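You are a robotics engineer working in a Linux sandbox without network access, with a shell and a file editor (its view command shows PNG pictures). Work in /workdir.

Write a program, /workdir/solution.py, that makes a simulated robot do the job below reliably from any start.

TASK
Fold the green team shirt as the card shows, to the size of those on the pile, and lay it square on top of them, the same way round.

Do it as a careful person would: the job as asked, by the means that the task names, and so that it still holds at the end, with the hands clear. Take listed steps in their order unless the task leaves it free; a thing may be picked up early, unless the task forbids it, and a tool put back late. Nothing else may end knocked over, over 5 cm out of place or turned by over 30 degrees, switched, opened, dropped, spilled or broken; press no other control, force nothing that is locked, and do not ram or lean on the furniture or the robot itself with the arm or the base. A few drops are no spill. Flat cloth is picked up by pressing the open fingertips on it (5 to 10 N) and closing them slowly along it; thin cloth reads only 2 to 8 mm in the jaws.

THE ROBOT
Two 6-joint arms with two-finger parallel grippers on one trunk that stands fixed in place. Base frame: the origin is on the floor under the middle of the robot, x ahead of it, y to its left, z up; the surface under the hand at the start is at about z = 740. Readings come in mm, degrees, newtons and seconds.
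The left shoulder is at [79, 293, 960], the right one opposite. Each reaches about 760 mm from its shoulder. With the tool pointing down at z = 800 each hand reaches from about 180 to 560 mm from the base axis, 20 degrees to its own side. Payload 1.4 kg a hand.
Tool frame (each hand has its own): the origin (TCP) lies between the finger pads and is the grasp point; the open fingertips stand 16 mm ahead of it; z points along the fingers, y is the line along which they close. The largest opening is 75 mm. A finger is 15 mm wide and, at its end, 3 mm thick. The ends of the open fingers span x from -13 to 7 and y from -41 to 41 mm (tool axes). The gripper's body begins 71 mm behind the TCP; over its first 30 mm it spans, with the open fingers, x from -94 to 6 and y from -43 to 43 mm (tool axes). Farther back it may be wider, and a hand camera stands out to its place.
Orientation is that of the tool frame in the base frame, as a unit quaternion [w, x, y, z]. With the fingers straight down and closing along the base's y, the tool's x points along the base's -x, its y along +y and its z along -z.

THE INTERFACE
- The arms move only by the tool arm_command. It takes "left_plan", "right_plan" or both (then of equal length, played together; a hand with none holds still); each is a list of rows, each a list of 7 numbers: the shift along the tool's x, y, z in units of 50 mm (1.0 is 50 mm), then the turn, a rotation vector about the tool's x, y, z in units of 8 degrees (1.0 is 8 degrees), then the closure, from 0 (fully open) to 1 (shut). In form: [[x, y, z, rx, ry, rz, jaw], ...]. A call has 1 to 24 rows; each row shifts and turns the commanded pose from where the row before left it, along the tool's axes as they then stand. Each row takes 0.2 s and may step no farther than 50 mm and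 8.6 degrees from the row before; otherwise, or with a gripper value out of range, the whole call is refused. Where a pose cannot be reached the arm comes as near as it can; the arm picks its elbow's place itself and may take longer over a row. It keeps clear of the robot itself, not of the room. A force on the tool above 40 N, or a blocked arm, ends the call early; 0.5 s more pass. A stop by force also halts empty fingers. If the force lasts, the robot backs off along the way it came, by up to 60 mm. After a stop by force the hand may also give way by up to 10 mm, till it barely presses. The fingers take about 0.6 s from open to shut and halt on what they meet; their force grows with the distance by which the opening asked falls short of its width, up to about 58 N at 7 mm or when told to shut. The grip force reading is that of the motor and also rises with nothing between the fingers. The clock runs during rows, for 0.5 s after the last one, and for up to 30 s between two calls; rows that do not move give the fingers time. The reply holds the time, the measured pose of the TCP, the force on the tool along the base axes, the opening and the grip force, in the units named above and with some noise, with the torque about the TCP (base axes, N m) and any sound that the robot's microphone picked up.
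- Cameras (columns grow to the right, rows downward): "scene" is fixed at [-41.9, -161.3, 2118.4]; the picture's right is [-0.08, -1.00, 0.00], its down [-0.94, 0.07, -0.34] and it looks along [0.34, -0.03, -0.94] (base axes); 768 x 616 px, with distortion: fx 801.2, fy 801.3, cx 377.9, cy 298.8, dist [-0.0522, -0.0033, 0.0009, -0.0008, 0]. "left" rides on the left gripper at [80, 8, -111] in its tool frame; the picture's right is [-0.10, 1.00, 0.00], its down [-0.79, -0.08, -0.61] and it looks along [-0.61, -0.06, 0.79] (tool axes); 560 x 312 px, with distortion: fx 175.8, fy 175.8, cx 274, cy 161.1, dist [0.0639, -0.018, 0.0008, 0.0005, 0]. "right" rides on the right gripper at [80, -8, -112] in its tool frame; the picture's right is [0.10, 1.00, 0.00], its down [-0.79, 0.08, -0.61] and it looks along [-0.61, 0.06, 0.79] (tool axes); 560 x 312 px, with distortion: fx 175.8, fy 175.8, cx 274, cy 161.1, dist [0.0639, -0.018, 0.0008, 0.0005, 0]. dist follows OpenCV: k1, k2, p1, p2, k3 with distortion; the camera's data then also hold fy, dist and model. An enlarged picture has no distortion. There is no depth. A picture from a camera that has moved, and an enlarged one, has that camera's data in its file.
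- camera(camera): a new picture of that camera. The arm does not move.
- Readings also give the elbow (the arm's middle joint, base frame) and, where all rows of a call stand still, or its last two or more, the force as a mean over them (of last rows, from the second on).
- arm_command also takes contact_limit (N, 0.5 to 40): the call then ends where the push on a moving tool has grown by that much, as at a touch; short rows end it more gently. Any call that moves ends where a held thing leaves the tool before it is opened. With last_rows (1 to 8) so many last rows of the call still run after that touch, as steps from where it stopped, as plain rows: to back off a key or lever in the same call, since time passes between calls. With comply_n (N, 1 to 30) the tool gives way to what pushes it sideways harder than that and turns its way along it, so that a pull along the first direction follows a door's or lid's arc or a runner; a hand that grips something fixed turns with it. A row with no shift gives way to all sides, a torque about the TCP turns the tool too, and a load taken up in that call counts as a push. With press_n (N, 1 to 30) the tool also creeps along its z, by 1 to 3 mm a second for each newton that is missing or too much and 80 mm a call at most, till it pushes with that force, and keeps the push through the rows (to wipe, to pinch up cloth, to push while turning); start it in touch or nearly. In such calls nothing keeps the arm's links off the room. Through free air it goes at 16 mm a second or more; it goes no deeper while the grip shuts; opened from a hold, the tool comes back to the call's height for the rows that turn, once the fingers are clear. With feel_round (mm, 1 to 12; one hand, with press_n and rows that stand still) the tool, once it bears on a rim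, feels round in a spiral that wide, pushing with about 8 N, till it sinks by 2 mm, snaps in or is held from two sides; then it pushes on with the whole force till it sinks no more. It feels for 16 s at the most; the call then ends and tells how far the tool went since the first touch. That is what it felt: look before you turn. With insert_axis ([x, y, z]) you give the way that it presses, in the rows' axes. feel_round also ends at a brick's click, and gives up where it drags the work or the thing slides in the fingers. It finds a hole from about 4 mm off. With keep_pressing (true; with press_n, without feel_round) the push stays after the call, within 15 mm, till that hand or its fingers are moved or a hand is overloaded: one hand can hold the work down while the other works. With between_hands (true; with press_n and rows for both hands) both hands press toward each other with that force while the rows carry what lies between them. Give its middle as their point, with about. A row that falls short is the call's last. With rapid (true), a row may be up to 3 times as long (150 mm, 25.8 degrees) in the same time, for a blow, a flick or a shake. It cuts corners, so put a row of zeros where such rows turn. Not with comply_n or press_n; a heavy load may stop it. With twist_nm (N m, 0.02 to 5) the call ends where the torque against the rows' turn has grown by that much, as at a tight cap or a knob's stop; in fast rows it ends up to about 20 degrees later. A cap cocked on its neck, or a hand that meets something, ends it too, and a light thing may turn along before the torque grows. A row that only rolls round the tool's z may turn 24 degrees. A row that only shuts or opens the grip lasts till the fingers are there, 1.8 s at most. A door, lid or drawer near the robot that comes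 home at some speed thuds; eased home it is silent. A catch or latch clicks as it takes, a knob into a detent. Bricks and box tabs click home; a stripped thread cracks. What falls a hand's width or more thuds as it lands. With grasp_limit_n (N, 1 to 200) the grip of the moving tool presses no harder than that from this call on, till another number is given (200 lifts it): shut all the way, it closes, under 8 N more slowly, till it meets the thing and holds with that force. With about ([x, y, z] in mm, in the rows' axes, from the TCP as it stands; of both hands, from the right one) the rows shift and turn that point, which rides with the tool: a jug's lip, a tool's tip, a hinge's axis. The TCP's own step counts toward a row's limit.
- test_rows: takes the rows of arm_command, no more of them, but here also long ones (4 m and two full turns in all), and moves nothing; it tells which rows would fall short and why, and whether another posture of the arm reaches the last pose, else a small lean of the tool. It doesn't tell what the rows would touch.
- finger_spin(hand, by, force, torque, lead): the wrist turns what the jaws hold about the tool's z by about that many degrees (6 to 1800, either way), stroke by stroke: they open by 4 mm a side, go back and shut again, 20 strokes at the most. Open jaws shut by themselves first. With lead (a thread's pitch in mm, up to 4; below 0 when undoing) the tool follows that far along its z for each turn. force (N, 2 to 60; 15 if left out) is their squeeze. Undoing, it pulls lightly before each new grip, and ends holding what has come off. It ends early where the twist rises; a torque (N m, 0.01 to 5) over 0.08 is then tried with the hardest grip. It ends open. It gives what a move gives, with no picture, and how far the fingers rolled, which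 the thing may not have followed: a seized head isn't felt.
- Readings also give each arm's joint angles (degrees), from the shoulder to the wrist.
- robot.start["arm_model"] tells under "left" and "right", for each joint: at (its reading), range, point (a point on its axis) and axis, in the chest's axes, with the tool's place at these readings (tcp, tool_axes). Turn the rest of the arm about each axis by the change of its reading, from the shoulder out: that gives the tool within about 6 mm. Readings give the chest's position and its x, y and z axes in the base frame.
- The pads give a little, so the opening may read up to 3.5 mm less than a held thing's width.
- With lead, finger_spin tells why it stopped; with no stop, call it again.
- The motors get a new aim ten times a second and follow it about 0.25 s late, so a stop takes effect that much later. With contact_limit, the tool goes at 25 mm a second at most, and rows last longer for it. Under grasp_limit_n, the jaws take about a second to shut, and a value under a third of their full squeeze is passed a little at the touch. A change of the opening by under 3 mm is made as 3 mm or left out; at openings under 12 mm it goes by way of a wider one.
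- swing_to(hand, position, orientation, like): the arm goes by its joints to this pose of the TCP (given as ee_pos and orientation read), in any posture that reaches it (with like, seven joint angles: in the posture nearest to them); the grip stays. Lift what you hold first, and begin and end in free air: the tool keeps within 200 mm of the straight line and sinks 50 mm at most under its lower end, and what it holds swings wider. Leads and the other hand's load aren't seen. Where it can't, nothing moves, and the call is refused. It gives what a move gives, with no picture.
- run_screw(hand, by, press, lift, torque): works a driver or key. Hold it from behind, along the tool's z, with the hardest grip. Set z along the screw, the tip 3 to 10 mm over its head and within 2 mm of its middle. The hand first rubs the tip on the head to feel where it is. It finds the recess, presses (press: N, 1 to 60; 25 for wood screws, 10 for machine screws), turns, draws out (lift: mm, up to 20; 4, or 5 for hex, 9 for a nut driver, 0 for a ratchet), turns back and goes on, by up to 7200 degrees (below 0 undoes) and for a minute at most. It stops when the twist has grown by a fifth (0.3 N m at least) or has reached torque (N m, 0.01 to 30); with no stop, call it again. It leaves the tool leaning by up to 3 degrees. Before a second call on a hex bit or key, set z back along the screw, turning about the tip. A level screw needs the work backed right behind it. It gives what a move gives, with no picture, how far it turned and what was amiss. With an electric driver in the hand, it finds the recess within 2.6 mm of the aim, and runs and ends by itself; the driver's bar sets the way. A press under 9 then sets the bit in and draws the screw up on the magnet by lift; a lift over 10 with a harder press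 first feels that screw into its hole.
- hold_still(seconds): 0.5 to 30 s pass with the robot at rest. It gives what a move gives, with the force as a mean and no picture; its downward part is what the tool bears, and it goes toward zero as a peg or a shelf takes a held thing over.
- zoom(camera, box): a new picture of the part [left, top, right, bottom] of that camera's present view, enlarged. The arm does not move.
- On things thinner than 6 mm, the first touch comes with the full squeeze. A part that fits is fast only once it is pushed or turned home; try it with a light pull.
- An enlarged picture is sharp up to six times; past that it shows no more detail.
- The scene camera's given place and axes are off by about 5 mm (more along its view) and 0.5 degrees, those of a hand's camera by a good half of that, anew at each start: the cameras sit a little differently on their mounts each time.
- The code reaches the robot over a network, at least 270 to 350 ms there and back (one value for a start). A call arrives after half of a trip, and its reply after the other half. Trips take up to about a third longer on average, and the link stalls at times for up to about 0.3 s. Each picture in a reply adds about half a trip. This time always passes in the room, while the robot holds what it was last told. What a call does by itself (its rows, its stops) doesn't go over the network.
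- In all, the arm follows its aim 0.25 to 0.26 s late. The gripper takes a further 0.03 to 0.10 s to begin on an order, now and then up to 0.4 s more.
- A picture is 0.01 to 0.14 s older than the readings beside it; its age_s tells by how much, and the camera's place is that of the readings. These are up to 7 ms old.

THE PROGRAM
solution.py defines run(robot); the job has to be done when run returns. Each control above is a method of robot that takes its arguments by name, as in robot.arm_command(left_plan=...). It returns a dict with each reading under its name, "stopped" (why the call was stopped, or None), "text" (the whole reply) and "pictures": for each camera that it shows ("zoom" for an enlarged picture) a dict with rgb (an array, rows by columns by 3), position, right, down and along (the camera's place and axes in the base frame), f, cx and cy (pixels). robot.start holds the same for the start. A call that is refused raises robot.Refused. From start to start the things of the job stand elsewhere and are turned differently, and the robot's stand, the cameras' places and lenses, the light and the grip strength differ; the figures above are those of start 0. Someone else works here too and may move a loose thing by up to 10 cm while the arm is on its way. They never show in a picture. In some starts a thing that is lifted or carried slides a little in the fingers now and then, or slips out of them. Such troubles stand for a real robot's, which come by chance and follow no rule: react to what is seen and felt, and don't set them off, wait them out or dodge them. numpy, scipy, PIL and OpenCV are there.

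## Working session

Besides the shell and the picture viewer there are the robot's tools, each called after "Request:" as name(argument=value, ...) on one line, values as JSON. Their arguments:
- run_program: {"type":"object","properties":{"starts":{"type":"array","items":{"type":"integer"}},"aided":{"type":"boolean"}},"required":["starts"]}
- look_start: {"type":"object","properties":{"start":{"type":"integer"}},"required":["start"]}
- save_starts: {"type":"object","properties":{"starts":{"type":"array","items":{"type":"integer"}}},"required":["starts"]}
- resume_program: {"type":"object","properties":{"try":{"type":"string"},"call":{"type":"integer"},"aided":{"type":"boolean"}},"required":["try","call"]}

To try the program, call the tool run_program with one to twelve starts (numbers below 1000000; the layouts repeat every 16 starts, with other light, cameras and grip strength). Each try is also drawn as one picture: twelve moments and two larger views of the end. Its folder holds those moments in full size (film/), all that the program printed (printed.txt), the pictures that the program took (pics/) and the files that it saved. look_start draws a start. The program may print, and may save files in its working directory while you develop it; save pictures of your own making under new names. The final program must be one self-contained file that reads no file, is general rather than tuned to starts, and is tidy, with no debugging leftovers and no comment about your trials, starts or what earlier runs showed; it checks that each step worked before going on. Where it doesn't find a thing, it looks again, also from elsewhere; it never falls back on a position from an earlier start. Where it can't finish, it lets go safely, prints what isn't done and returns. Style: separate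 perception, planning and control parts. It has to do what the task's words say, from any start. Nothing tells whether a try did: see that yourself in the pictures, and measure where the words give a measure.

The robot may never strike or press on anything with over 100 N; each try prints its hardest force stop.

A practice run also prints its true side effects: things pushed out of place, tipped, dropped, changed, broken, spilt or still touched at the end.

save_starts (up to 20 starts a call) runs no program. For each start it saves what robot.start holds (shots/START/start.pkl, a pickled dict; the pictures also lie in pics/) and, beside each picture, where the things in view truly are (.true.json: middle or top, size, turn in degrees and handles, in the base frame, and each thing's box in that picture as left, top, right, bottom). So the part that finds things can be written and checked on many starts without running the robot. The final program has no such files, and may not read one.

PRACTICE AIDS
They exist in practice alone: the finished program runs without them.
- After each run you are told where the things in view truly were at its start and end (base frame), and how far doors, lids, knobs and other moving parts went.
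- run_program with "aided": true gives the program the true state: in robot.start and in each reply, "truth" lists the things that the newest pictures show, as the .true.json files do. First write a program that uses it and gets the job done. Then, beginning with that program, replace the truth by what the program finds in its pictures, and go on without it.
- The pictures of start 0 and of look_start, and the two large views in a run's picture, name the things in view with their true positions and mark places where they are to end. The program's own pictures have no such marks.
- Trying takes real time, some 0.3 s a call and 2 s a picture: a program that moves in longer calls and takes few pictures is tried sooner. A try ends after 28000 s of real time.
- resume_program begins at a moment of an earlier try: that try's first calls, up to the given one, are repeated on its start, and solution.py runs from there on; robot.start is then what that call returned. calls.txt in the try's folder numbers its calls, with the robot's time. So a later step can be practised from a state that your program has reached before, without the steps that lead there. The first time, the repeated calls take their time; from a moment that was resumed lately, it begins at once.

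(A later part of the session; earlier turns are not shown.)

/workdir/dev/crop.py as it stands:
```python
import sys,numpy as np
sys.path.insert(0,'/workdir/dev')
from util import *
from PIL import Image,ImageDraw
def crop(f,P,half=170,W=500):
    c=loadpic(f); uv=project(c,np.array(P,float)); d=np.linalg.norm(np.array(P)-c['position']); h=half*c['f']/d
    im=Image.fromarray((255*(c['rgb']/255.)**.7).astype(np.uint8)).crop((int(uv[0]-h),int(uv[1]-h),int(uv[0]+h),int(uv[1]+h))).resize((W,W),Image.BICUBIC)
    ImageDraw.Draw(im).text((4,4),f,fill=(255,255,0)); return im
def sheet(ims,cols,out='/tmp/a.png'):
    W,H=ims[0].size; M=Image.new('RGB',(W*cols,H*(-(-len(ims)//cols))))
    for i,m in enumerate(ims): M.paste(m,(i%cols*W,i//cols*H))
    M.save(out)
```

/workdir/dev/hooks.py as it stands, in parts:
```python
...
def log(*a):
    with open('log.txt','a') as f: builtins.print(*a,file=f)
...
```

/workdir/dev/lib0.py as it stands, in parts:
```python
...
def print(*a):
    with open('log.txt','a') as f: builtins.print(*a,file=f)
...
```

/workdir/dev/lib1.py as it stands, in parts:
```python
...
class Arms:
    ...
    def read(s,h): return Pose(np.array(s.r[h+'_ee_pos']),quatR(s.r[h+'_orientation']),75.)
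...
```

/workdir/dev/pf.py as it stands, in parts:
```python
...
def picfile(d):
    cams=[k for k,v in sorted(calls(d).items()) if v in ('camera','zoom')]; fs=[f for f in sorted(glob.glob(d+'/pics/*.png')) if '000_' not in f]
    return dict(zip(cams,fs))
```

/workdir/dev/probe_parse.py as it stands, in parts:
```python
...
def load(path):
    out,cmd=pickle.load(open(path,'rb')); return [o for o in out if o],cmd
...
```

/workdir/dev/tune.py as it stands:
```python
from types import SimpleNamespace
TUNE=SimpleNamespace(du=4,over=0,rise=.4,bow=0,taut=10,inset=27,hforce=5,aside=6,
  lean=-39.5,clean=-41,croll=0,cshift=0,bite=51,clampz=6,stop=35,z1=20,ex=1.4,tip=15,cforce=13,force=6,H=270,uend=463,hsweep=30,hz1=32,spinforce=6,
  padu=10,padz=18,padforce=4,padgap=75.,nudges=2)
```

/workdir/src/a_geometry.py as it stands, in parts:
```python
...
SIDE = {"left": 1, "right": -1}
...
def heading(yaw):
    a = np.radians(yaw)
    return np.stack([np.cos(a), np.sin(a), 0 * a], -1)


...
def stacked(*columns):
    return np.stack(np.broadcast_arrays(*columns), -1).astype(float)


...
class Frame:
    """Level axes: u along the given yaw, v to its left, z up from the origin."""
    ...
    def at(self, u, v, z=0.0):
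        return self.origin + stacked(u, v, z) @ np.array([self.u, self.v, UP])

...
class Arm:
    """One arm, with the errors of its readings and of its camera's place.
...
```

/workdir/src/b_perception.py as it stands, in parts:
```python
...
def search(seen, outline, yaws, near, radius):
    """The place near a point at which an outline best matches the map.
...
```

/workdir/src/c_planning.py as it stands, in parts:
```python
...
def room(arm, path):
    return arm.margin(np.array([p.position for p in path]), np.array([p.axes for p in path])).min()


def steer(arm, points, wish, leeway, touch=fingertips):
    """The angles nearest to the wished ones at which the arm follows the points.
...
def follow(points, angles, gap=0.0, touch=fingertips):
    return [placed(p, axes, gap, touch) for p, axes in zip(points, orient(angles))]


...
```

View /tmp/a.png

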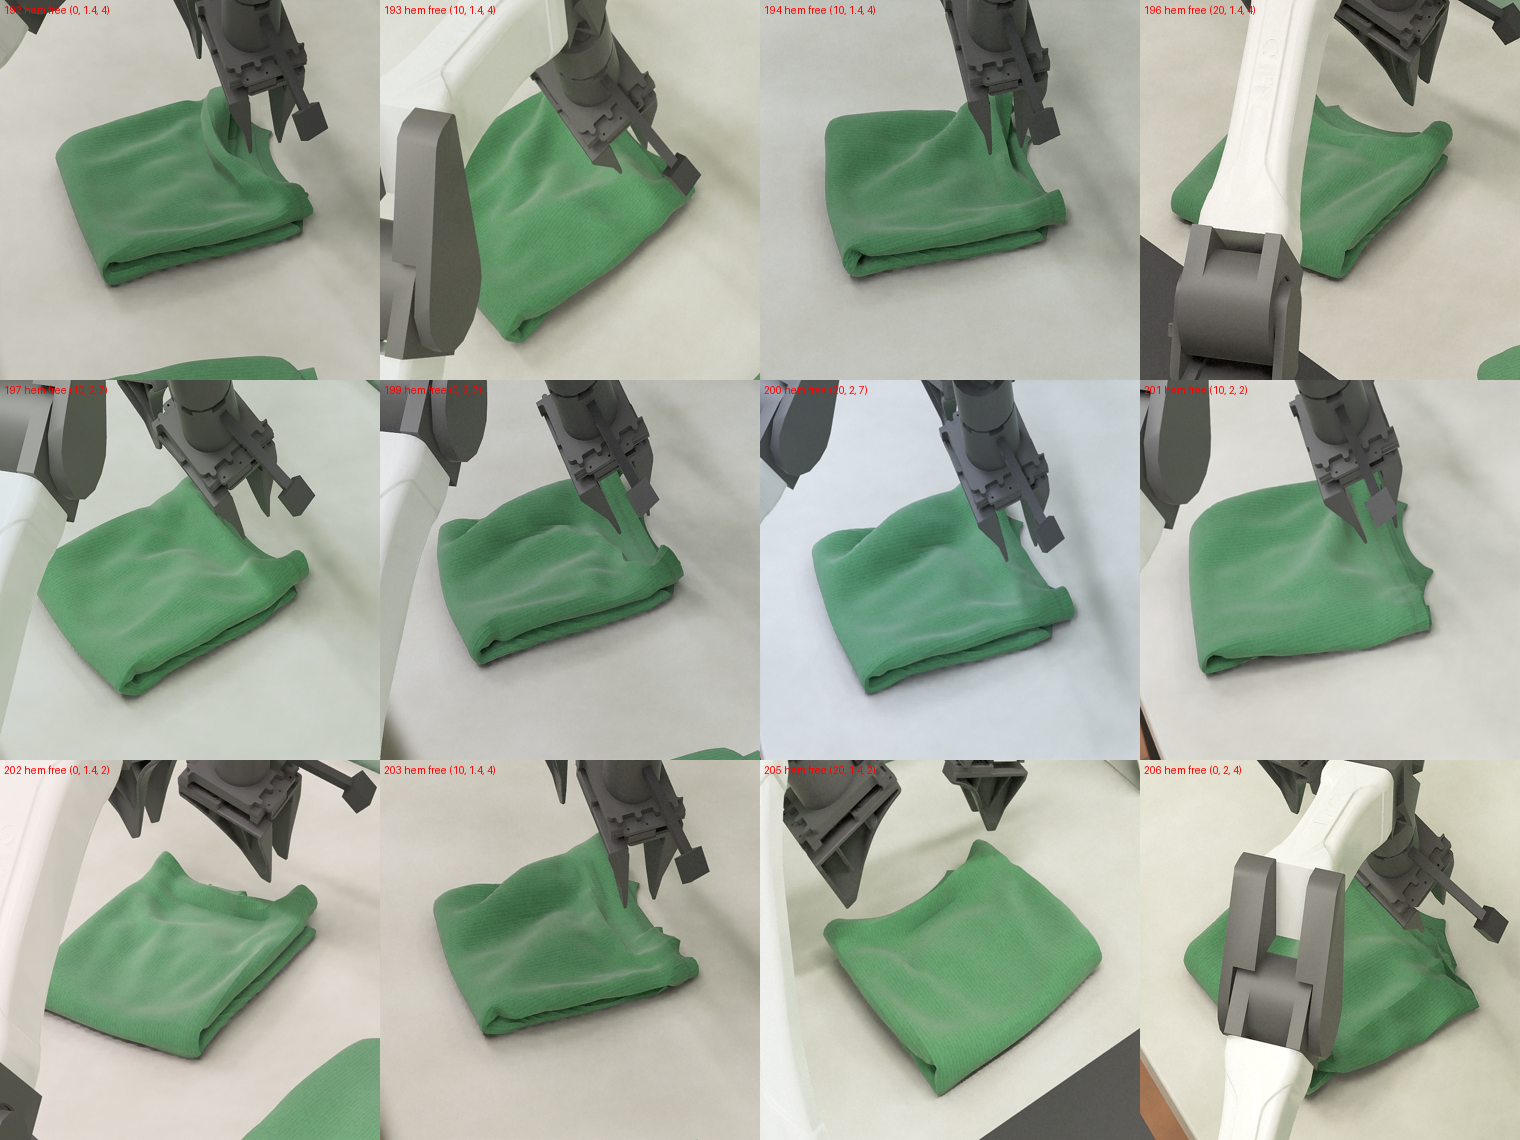

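```bash
cd /workdir; for d in runs/010_* runs/011_*; do echo "$d $(grep VARIANT $d/log.txt | cut -c1-150)"; grep -A1 '^find_strip' $d/log.txt | head -2 | grep -o 'own.*corners' | cut -c1-120; done; grep -n "def fold_sides" -A22 runs/011_start16/solution.py; tail -12 runs/011_start16/solution.py | cut -c1-300
```

```text
runs/010_start16 
runs/010_start17 
runs/010_start18 
runs/010_start19 
runs/010_start21 
runs/010_start22 
runs/010_start23 
runs/010_start24 
runs/010_start26 
runs/010_start28 
runs/010_start46 
runs/010_start59 
runs/011_start16 VARIANT A 8 34
own [[14,-107,7],[14,84,6],[376,-41,19],[406,9,14],[487,-2,2]] top 37 corners
runs/011_start17 VARIANT A 14 42
own [[5,-88,7],[7,99,6],[368,-25,19],[384,20,31],[477,3,2]] top 40 corners
runs/011_start18 VARIANT C 2 28
own [[25,-84,12],[37,0,15],[377,-54,13],[382,-10,27],[488,-34,2]] top 37 corners
runs/011_start19 VARIANT B 8 34
runs/011_start20 VARIANT A 2 28
own [[11,-107,10],[11,90,7],[376,-56,17],[391,25,22],[481,-16,2]] top 27 corners
runs/011_start22 VARIANT B 14 42
own [[26,-37,9],[16,48,10],[369,-6,13],[360,26,35],[484,-1,2]] top 37 corners
runs/011_start24 VARIANT D 8 34
runs/011_start25 VARIANT B 2 28
runs/011_start26 VARIANT C 14 42
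runs/011_start27 VARIANT D 2 28
runs/011_start28 VARIANT C 8 34
own [[9,-46,13],[5,51,16],[351,-24,9],[356,16,19],[469,1,2]] top 32 corners
runs/011_start29 VARIANT D 14 42
own [[21,-59,15],[19,35,15],[359,-32,18],[365,12,27],[481,-7,2]] top 32 corners
1097:    def fold_sides(self, shirt):
1098-        for side in (1, -1):
1099-            for planner in (plan_corner, plan_sleeve)[not TUNE.corner:]:
1100-                self.flip(best_plan(planner, self.arms, shirt, side))
1101-        return self.find_strip(shirt)
1102-
1103-    def find_strip(self, shirt):
1104-        views = self.look_from({hand: (shirt.at(130, 140 * s, 215), (shirt.yaw - 25 * s, -5, 0))
1105-                                for hand, s in SIDE.items()})
1106-        views += self.look_from({hand: (shirt.at(70, 135 * s, 140), (shirt.yaw - 90 * s, 22, 0))
1107-                                 for hand, s in SIDE.items()}, scene=False)
1108-        return fit_outline(self.without_pile(views), shirt, strip_outline, [FOLDED[1] / 2] * 4, [25] * 4,
1109-                           TABLE + 6, (30, 22, 15, 10, 7, 6))
1110-
1111-    def take_hem(self, strip):
1112-        across = {"left": strip.size[0] - TUNE.inset, "right": TUNE.inset - strip.size[2]}
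1113-        for lean in (19, 22, 25, 28, 32):
1114-            grips = plan_hem_grips(self.arms, strip.frame, across, lean)
1115-            if self.body.reaches({hand: [g.pose(75), g.pose(), g.pose(8, 0), g.pose(TUNE.H, 0)] for hand, g in grips.items()}):
1116-                break
1117-        self.body.hover(grips.values())
1118-        if not self.body.pinch(grips.values(), TUNE.hforce):
1119-            raise GiveUp("the fingers did not take the hem")
--
1334:def fold_sides(s,shirt): D.F=shirt; return _fs(s,shirt)
1335-Job.fold_sides=fold_sides
1336-snap('flip','scene')
1337-_ps=Body.play
1338-def play(s,paths):
1339-    _ps(s,paths)
1340-    if getattr(D,'laying',0) and s.aims['right'].gap<30: s.look('scene')
1341-Body.play=play
1342-_lp=Job.lay_on_pile
1343-def lay_on_pile(s,*a): D.laying=1; _lp(s,*a); D.laying=0
1344-Job.lay_on_pile=lay_on_pile
1345-V={'A':dict(corner=False,du=4,over=0),'B':dict(du=0,bow=-15),'C':dict(du=8),'D':dict(cg=30,cu=26,du=4,rise=.6)}
1346-PLAN={0:('A',8,34),3:('B',8,34),12:('C',8,34),8:('D',8,34),1:('A',14,42),6:('B',14,42),10:('C',14,42),13:('D',14,42),4:('A',2,28),9:('B',2,28),2:('C',2,28),11:('D',2,28)}
1347-_v,_t,_b=PLAN[START%16]; TUNE.__dict__.update(V[_v],taut=_t,bite=_b); log('VARIANT',_v,_t,_b)
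snap('flip','scene')
_ps=Body.play
def play(s,paths):
    _ps(s,paths)
    if getattr(D,'laying',0) and s.aims['right'].gap<30: s.look('scene')
Body.play=play
_lp=Job.lay_on_pile
def lay_on_pile(s,*a): D.laying=1; _lp(s,*a); D.laying=0
Job.lay_on_pile=lay_on_pile
V={'A':dict(corner=False,du=4,over=0),'B':dict(du=0,bow=-15),'C':dict(du=8),'D':dict(cg=30,cu=26,du=4,rise=.6)}
PLAN={0:('A',8,34),3:('B',8,34),12:('C',8,34),8:('D',8,34),1:('A',14,42),6:('B',14,42),10:('C',14,42),13:('D',14,42),4:('A',2,28),9:('B',2,28),2:('C',2,28),11:('D',2,28)}
_v,_t,_b=PLAN[START%16]; TUNE.__dict__.update(V[_v],taut=_t,bite=_b); log('VARIANT',_v,_t,_b)
```

```bash
cd /workdir; python - <<'E'
import json,glob
import pickle
S=pickle.load(open('shots/0/start.pkl','rb')); print([k for k in S]); print(S['text'][:1500] if 'text' in S else '')
E
ls pics | head -30; cat runs/015_start192/printed.txt | head; cat dev/pf.py
```

```text
['stopped', 'text', 'time', 'left_ee_pos', 'left_orientation', 'left_ft_force', 'left_moment', 'left_opening', 'left_finger_force', 'left_joint angles', 'left_elbow', 'right_ee_pos', 'right_orientation', 'right_ft_force', 'right_moment', 'right_opening', 'right_finger_force', 'right_joint angles', 'right_elbow', 'chest position', 'chest axes', 'pictures', 'arm_model']
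time: 0.0
left_ee_pos: [349.7, 185.5, 952.2]
left_orientation: [0.002, 0.0, 1.0, 0.002]
left_ft_force: [-0.1, 0.7, -0.4]
left_moment: [0.0, 0.02, -0.01]
left_opening: 75.0
left_finger_force: 0.1
left_joint angles: [19.1, 17.8, 0.0, 90.3, 71.8, 90.2, 19.0]
left_elbow: [155.0, 267.1, 1211.0]
right_ee_pos: [317.5, -99.0, 952.5]
right_orientation: [-0.001, -0.002, 1.0, 0.006]
right_ft_force: [-0.7, -0.1, -0.1]
right_moment: [0.02, 0.0, -0.01]
right_opening: 75.0
right_finger_force: 0.0
right_joint angles: [33.4, 19.8, 0.0, 87.5, 72.4, 89.3, 33.2]
right_elbow: [150.9, -240.1, 1208.0]
chest position: [0.0, -0.0, 960.1]
chest axes: [[1.0, 0.0004, 0.0], [-0.0004, 1.0, 0.0], [0.0, 0.0, 1.0]]
import sys,glob,re; sys.path.insert(0,'/workdir/dev')
from crop import *
def calls(d): return {int(l.split()[0]):l.split()[-1] for l in open(d+'/calls.txt')}
def picfile(d):
    cams=[k for k,v in sorted(calls(d).items()) if v in ('camera','zoom')]; fs=[f for f in sorted(glob.glob(d+'/pics/*.png')) if '000_' not in f]
    return dict(zip(cams,fs))
```

```bash
cd /workdir; for k in 18 22 28 29 19 24 25 26 27; do echo "== $k"; grep -v '^  c[0-9]' runs/011_start$k/log.txt | grep -A1 -E '^(find_packet|fold_hem)' | head -2 | cut -c1-210; tail -1 runs/011_start$k/printed.txt | cut -c1-100; done; python - <<'E'
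import sys; sys.path.insert(0,'/workdir/dev')
from pf import *
ims=[]
for k in (18,22,28,29):
    d=f'runs/011_start{k}'; L=open(d+'/log.txt').read(); pf=picfile(d)
    for name in ('find_strip','find_packet'):
        m=re.search(name+r' c(\d+)-(\d+)',L)
        if not m: ims+= [Image.new('RGB',(560,312))]; continue
        fs=[f for n,f in pf.items() if int(m.group(1))<n<=int(m.group(2)) and 'left' in f]
        im=Image.open(fs[0]).convert('RGB'); ims.append(Image.fromarray((255*(np.array(im)/255.)**.7).astype(np.uint8)))
sheet(ims,2)
E
```

```text
== 18
Not done: a pose was out of reach
== 22
find_packet c69-73 cpu 0.2 -> x 426, y 37, turned -3.2 size [241.3 234.3] doubt [0.5 0.7 0.3] support [ 4 20  1  6 29  9  5 15  7 68]
    true own [[113,-65,6],[123,61,9],[1,-5,12],[-6,24,31],[117,-1,2]] top 47 corners [[-113,-108,16],[113,-106,35],[115,103,21],[-108,119,18],[117,-1,2]] top 47
== 28
find_packet c65-69 cpu 0.1 -> x 442, y 12, turned 0.2 size [241.1 243.9] doubt [0.5 0.6 0.4] support [ 5 33  2 11 31  4  2 72  4 75]
    true own [[111,-49,5],[111,72,2],[-22,-23,7],[-18,16,14],[97,6,2]] top 44 corners [[-123,129,15],[-111,-118,9],[114,-90,13],[106,112,24],[97,6,2]] top 44
== 29
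find_packet c65-69 cpu 0.1 -> x 437, y 34, turned 8.1 size [240.7 236.3] doubt [0.5 0.5 0.4] support [ 3 56  2  7 29  7  5 32  8 70]
    true own [[114,-61,5],[125,68,10],[-9,-22,16],[-3,24,21],[114,5,2]] top 48 corners [[-102,122,14],[-113,-116,16],[117,-103,15],[105,109,9],[114,5,2]] top 48
== 19
Not done: the fingers took no cloth
== 24
Not done: the fingers took no cloth
== 25
Not done: the fingers took no cloth
== 26
Not done: the fingers took no cloth
== 27
Not done: the fingers took no cloth
```

View /tmp/a.png

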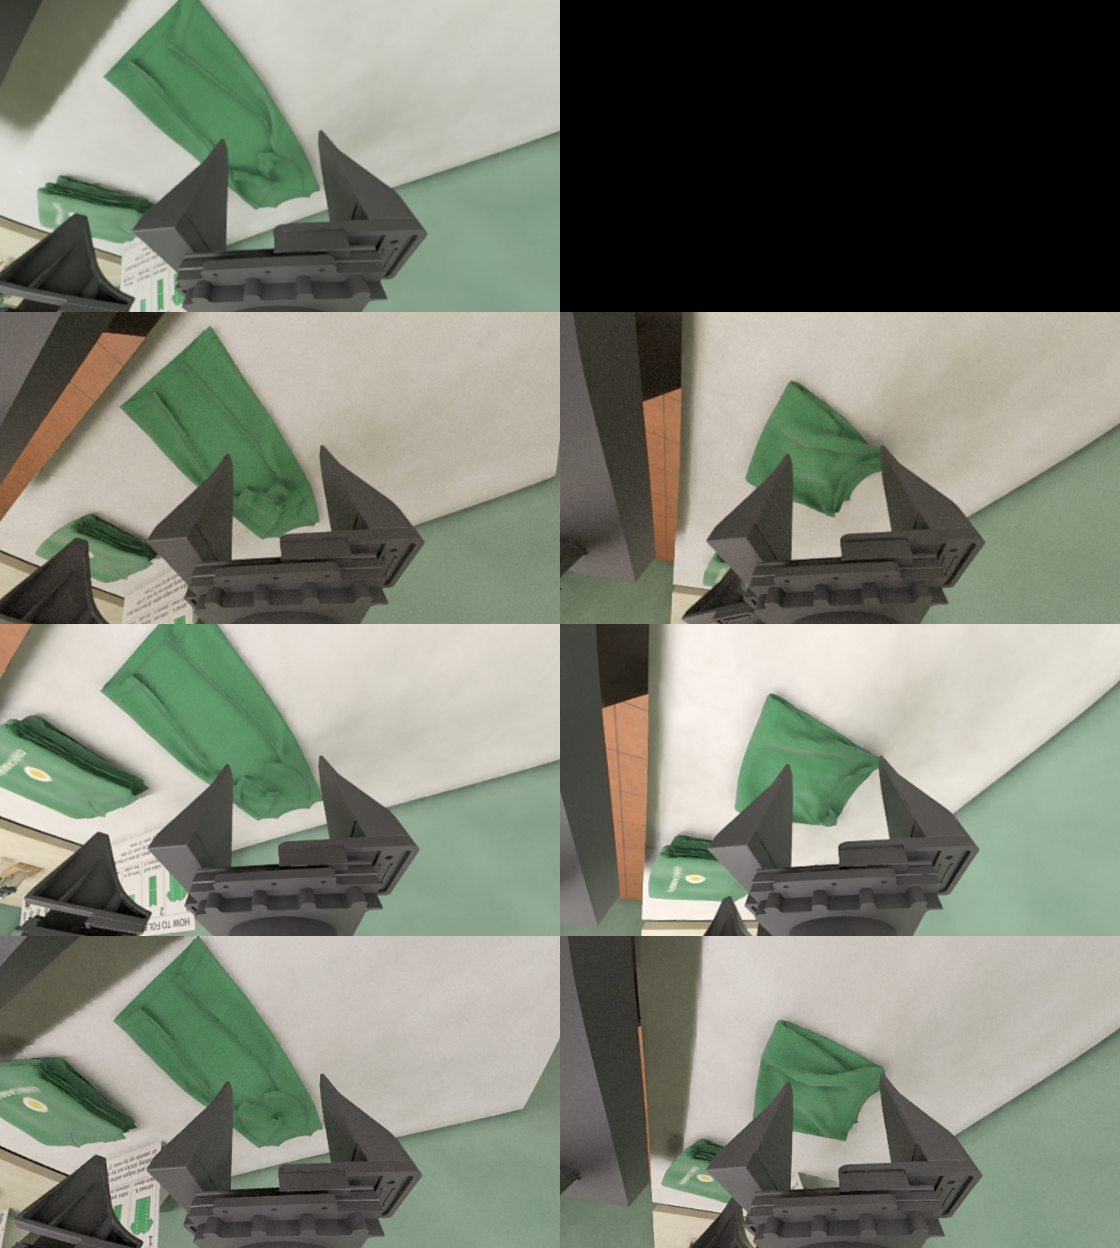

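```bash
cd /workdir; mkdir -p old && cp -r src old/src015 && cat > /tmp/f1.py <<'E'
exec(open('/workdir/dev/replay.py').read())
arms={h:Arm(h) for h in SIDE}
def pair(middles,yaws,half,leans,tilt=0):
    paths={}
    for hand,side in SIDE.items():
        points=middles+side*half*heading(yaws+90+0*middles[:,0])
        wish=stacked(yaws-90*side+0*middles[:,0],leans[hand],side*tilt)
        ang=steer(arms[hand],points,wish,[(1,0),(1,0),(6,8)])
        paths[hand]=(room(arms[hand],follow(points,ang)),ang[:,2]*side)
    return paths
def lay(pile,leans):
    u=np.r_[165,150,80,0,-60,-89,-130,-120]; z=np.r_[195,175,95,40,25,25,25,80]
    return pair(pile.at(u,0,z),pile.yaw,85,leans,np.r_[10,10,10,10,15,15,15,0])
for leans in ({'left':22,'right':22},{'left':32,'right':14}):
  print(leans)
  for yaw in (-29,-13,0,11,28):
    print(' yaw',yaw)
    for x in (340,360,380,400,420):
        s=''
        for y in range(-260,-30,30):
            p=lay(Frame((x,y),yaw,802),leans); s+=' %4.0f/%-4.0f'%(p['left'][0],p['right'][0])
        print('  ',x,s)
E
python /tmp/f1.py
```

```text
{'left': 22, 'right': 22}
 yaw -29
   340    -4/-1     10/-1     10/-1      9/-1     19/-1     14/-1      8/-1     18/-1  
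   360   -12/8       3/9      17/11     15/11     11/10      8/8      16/8       8/8   
   380   -20/11     -5/9       8/9       8/10     19/15     13/19      9/19     16/19  
   400   -28/10    -13/13      0/16     13/18      9/19     20/19     14/19      9/19  
   420   -36/16    -22/10     -9/13      4/15     16/16     11/17     20/18     14/18  
 yaw -13
   340    10/6      12/6      12/6      10/6       9/6      18/6      13/6      21/6   
   360     4/13     18/8      19/10     17/11     14/13     10/13     20/13     12/13  
   380    -4/10     10/13     11/13      9/9       8/11     17/12     11/13     19/12  
   400   -11/11      3/10     17/12     16/14     13/16      8/17     18/17     10/17  
   420   -19/16     -5/10      8/12      8/10     19/12     15/12      8/12     17/9   
 yaw 0
   340     8/7       8/8       8/8       8/8       8/8       8/8       8/8       8/8   
   360    11/8      14/10     16/10     16/12     15/13     11/14     20/15     15/15  
   380     5/9       7/8       9/11      8/8       8/9      17/10     12/10     20/10  
   400    -2/8      12/13     14/15     14/17     12/8       8/19     18/20     11/16  
   420    -9/8       6/8      19/11     19/13     17/13     14/12      8/9      17/21  
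 yaw 11
   340     8/3       8/7       8/7       8/12      8/9       8/10      8/10      8/10  
   360    13/4       9/7      12/8      14/8      15/9      13/10     10/10     15/19  
   380     7/2      12/8      16/9      18/13     19/14     17/15     14/15      8/11  
   400     3/3      16/7       9/8      10/13     10/9       8/10     18/21     12/18  
   420    -4/4       9/7      12/8      14/14     14/16     12/14      8/11     17/9   
 yaw 28
   340    -1/-6     -1/-2     -1/-0     -1/3      -1/8      -1/9      -1/10     -1/8   
   360     8/-5      8/-3      8/0       8/2       8/7       8/8       8/11      8/17  
   380     4/-6      9/-4     13/-1     11/2      15/6      17/7      16/10     19/9   
   400    -1/-8      7/-4     14/-3     12/2      16/4      17/8      17/9      14/13  
   420    -7/-7      6/-6      8/-2     13/1       8/4       8/8      18/8      15/15  
{'left': 32, 'right': 14}
 yaw -29
   340     3/-0     17/-0     16/-0     13/-0      8/-0     18/-0     11/-0     19/-0  
   360    -5/9       9/11      7/12     19/12     15/10      9/8      18/8       9/8   
   380   -14/10      0/11     13/14     10/11     20/15     16/15      8/15     16/14  
   400   -22/15     -9/9       4/11     16/12     12/12      8/12     15/12      8/11  
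   420   -31/12    -18/14     -6/15      6/16     17/8      12/8      20/16     12/15  
 yaw -13
   340    12/6      13/6      11/6       8/6      19/6      14/6       8/6      15/6   
   360    17/10     19/12     18/9      15/10     10/11     20/11     13/10     20/9   
   380     9/11     10/12      9/14     20/15     17/15     11/15     19/15     11/13  
   400     1/11     15/9      14/10     12/11      9/11     17/11      9/10     17/8   
   420    -8/16      6/8      19/10     17/10     13/9       9/19     16/18      8/14  
 yaw 0
   340     8/8       8/8       8/8       8/8       8/8       8/8       8/8       8/8   
   360     8/8       9/10      9/11      8/12     18/12     14/12     20/11     14/9   
   380    12/8      14/10     14/11     12/12      9/12     18/12     12/10     19/18  
   400    16/13     18/15     19/16     17/17     14/17      9/17     17/14      9/9   
   420     8/8      10/10     10/12      8/12     19/10     14/10      8/20     14/15  
 yaw 11
   340     8/8       8/8       8/9       8/10      8/10      8/10      8/9       8/11  
   360     8/7      10/8      10/10     10/10     10/10      8/9      10/18      9/16  
   380    11/8      13/8      13/12     13/15     13/15     11/15     13/13     12/9   
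   400    14/8       8/9       8/10      8/10     18/10     15/9       9/20     15/14  
   420     7/7      10/8      11/13     11/19      9/17     18/14     13/9      19/20  
 yaw 28
   340    -6/-2     -6/2      -6/4      -6/8      -6/9      -6/12     -6/12     -6/10  
   360     1/-2      1/1       1/4       1/7       1/8       1/9       1/9       1/18  
   380     1/-2      1/-1      1/4       1/7       1/8       1/10      1/14      1/8   
   400     9/-3      9/-0      9/2       9/6       9/8       9/9       9/16      9/16  
   420     9/-4      9/-0      9/2       9/6       9/8       9/8       9/11      9/8   
```

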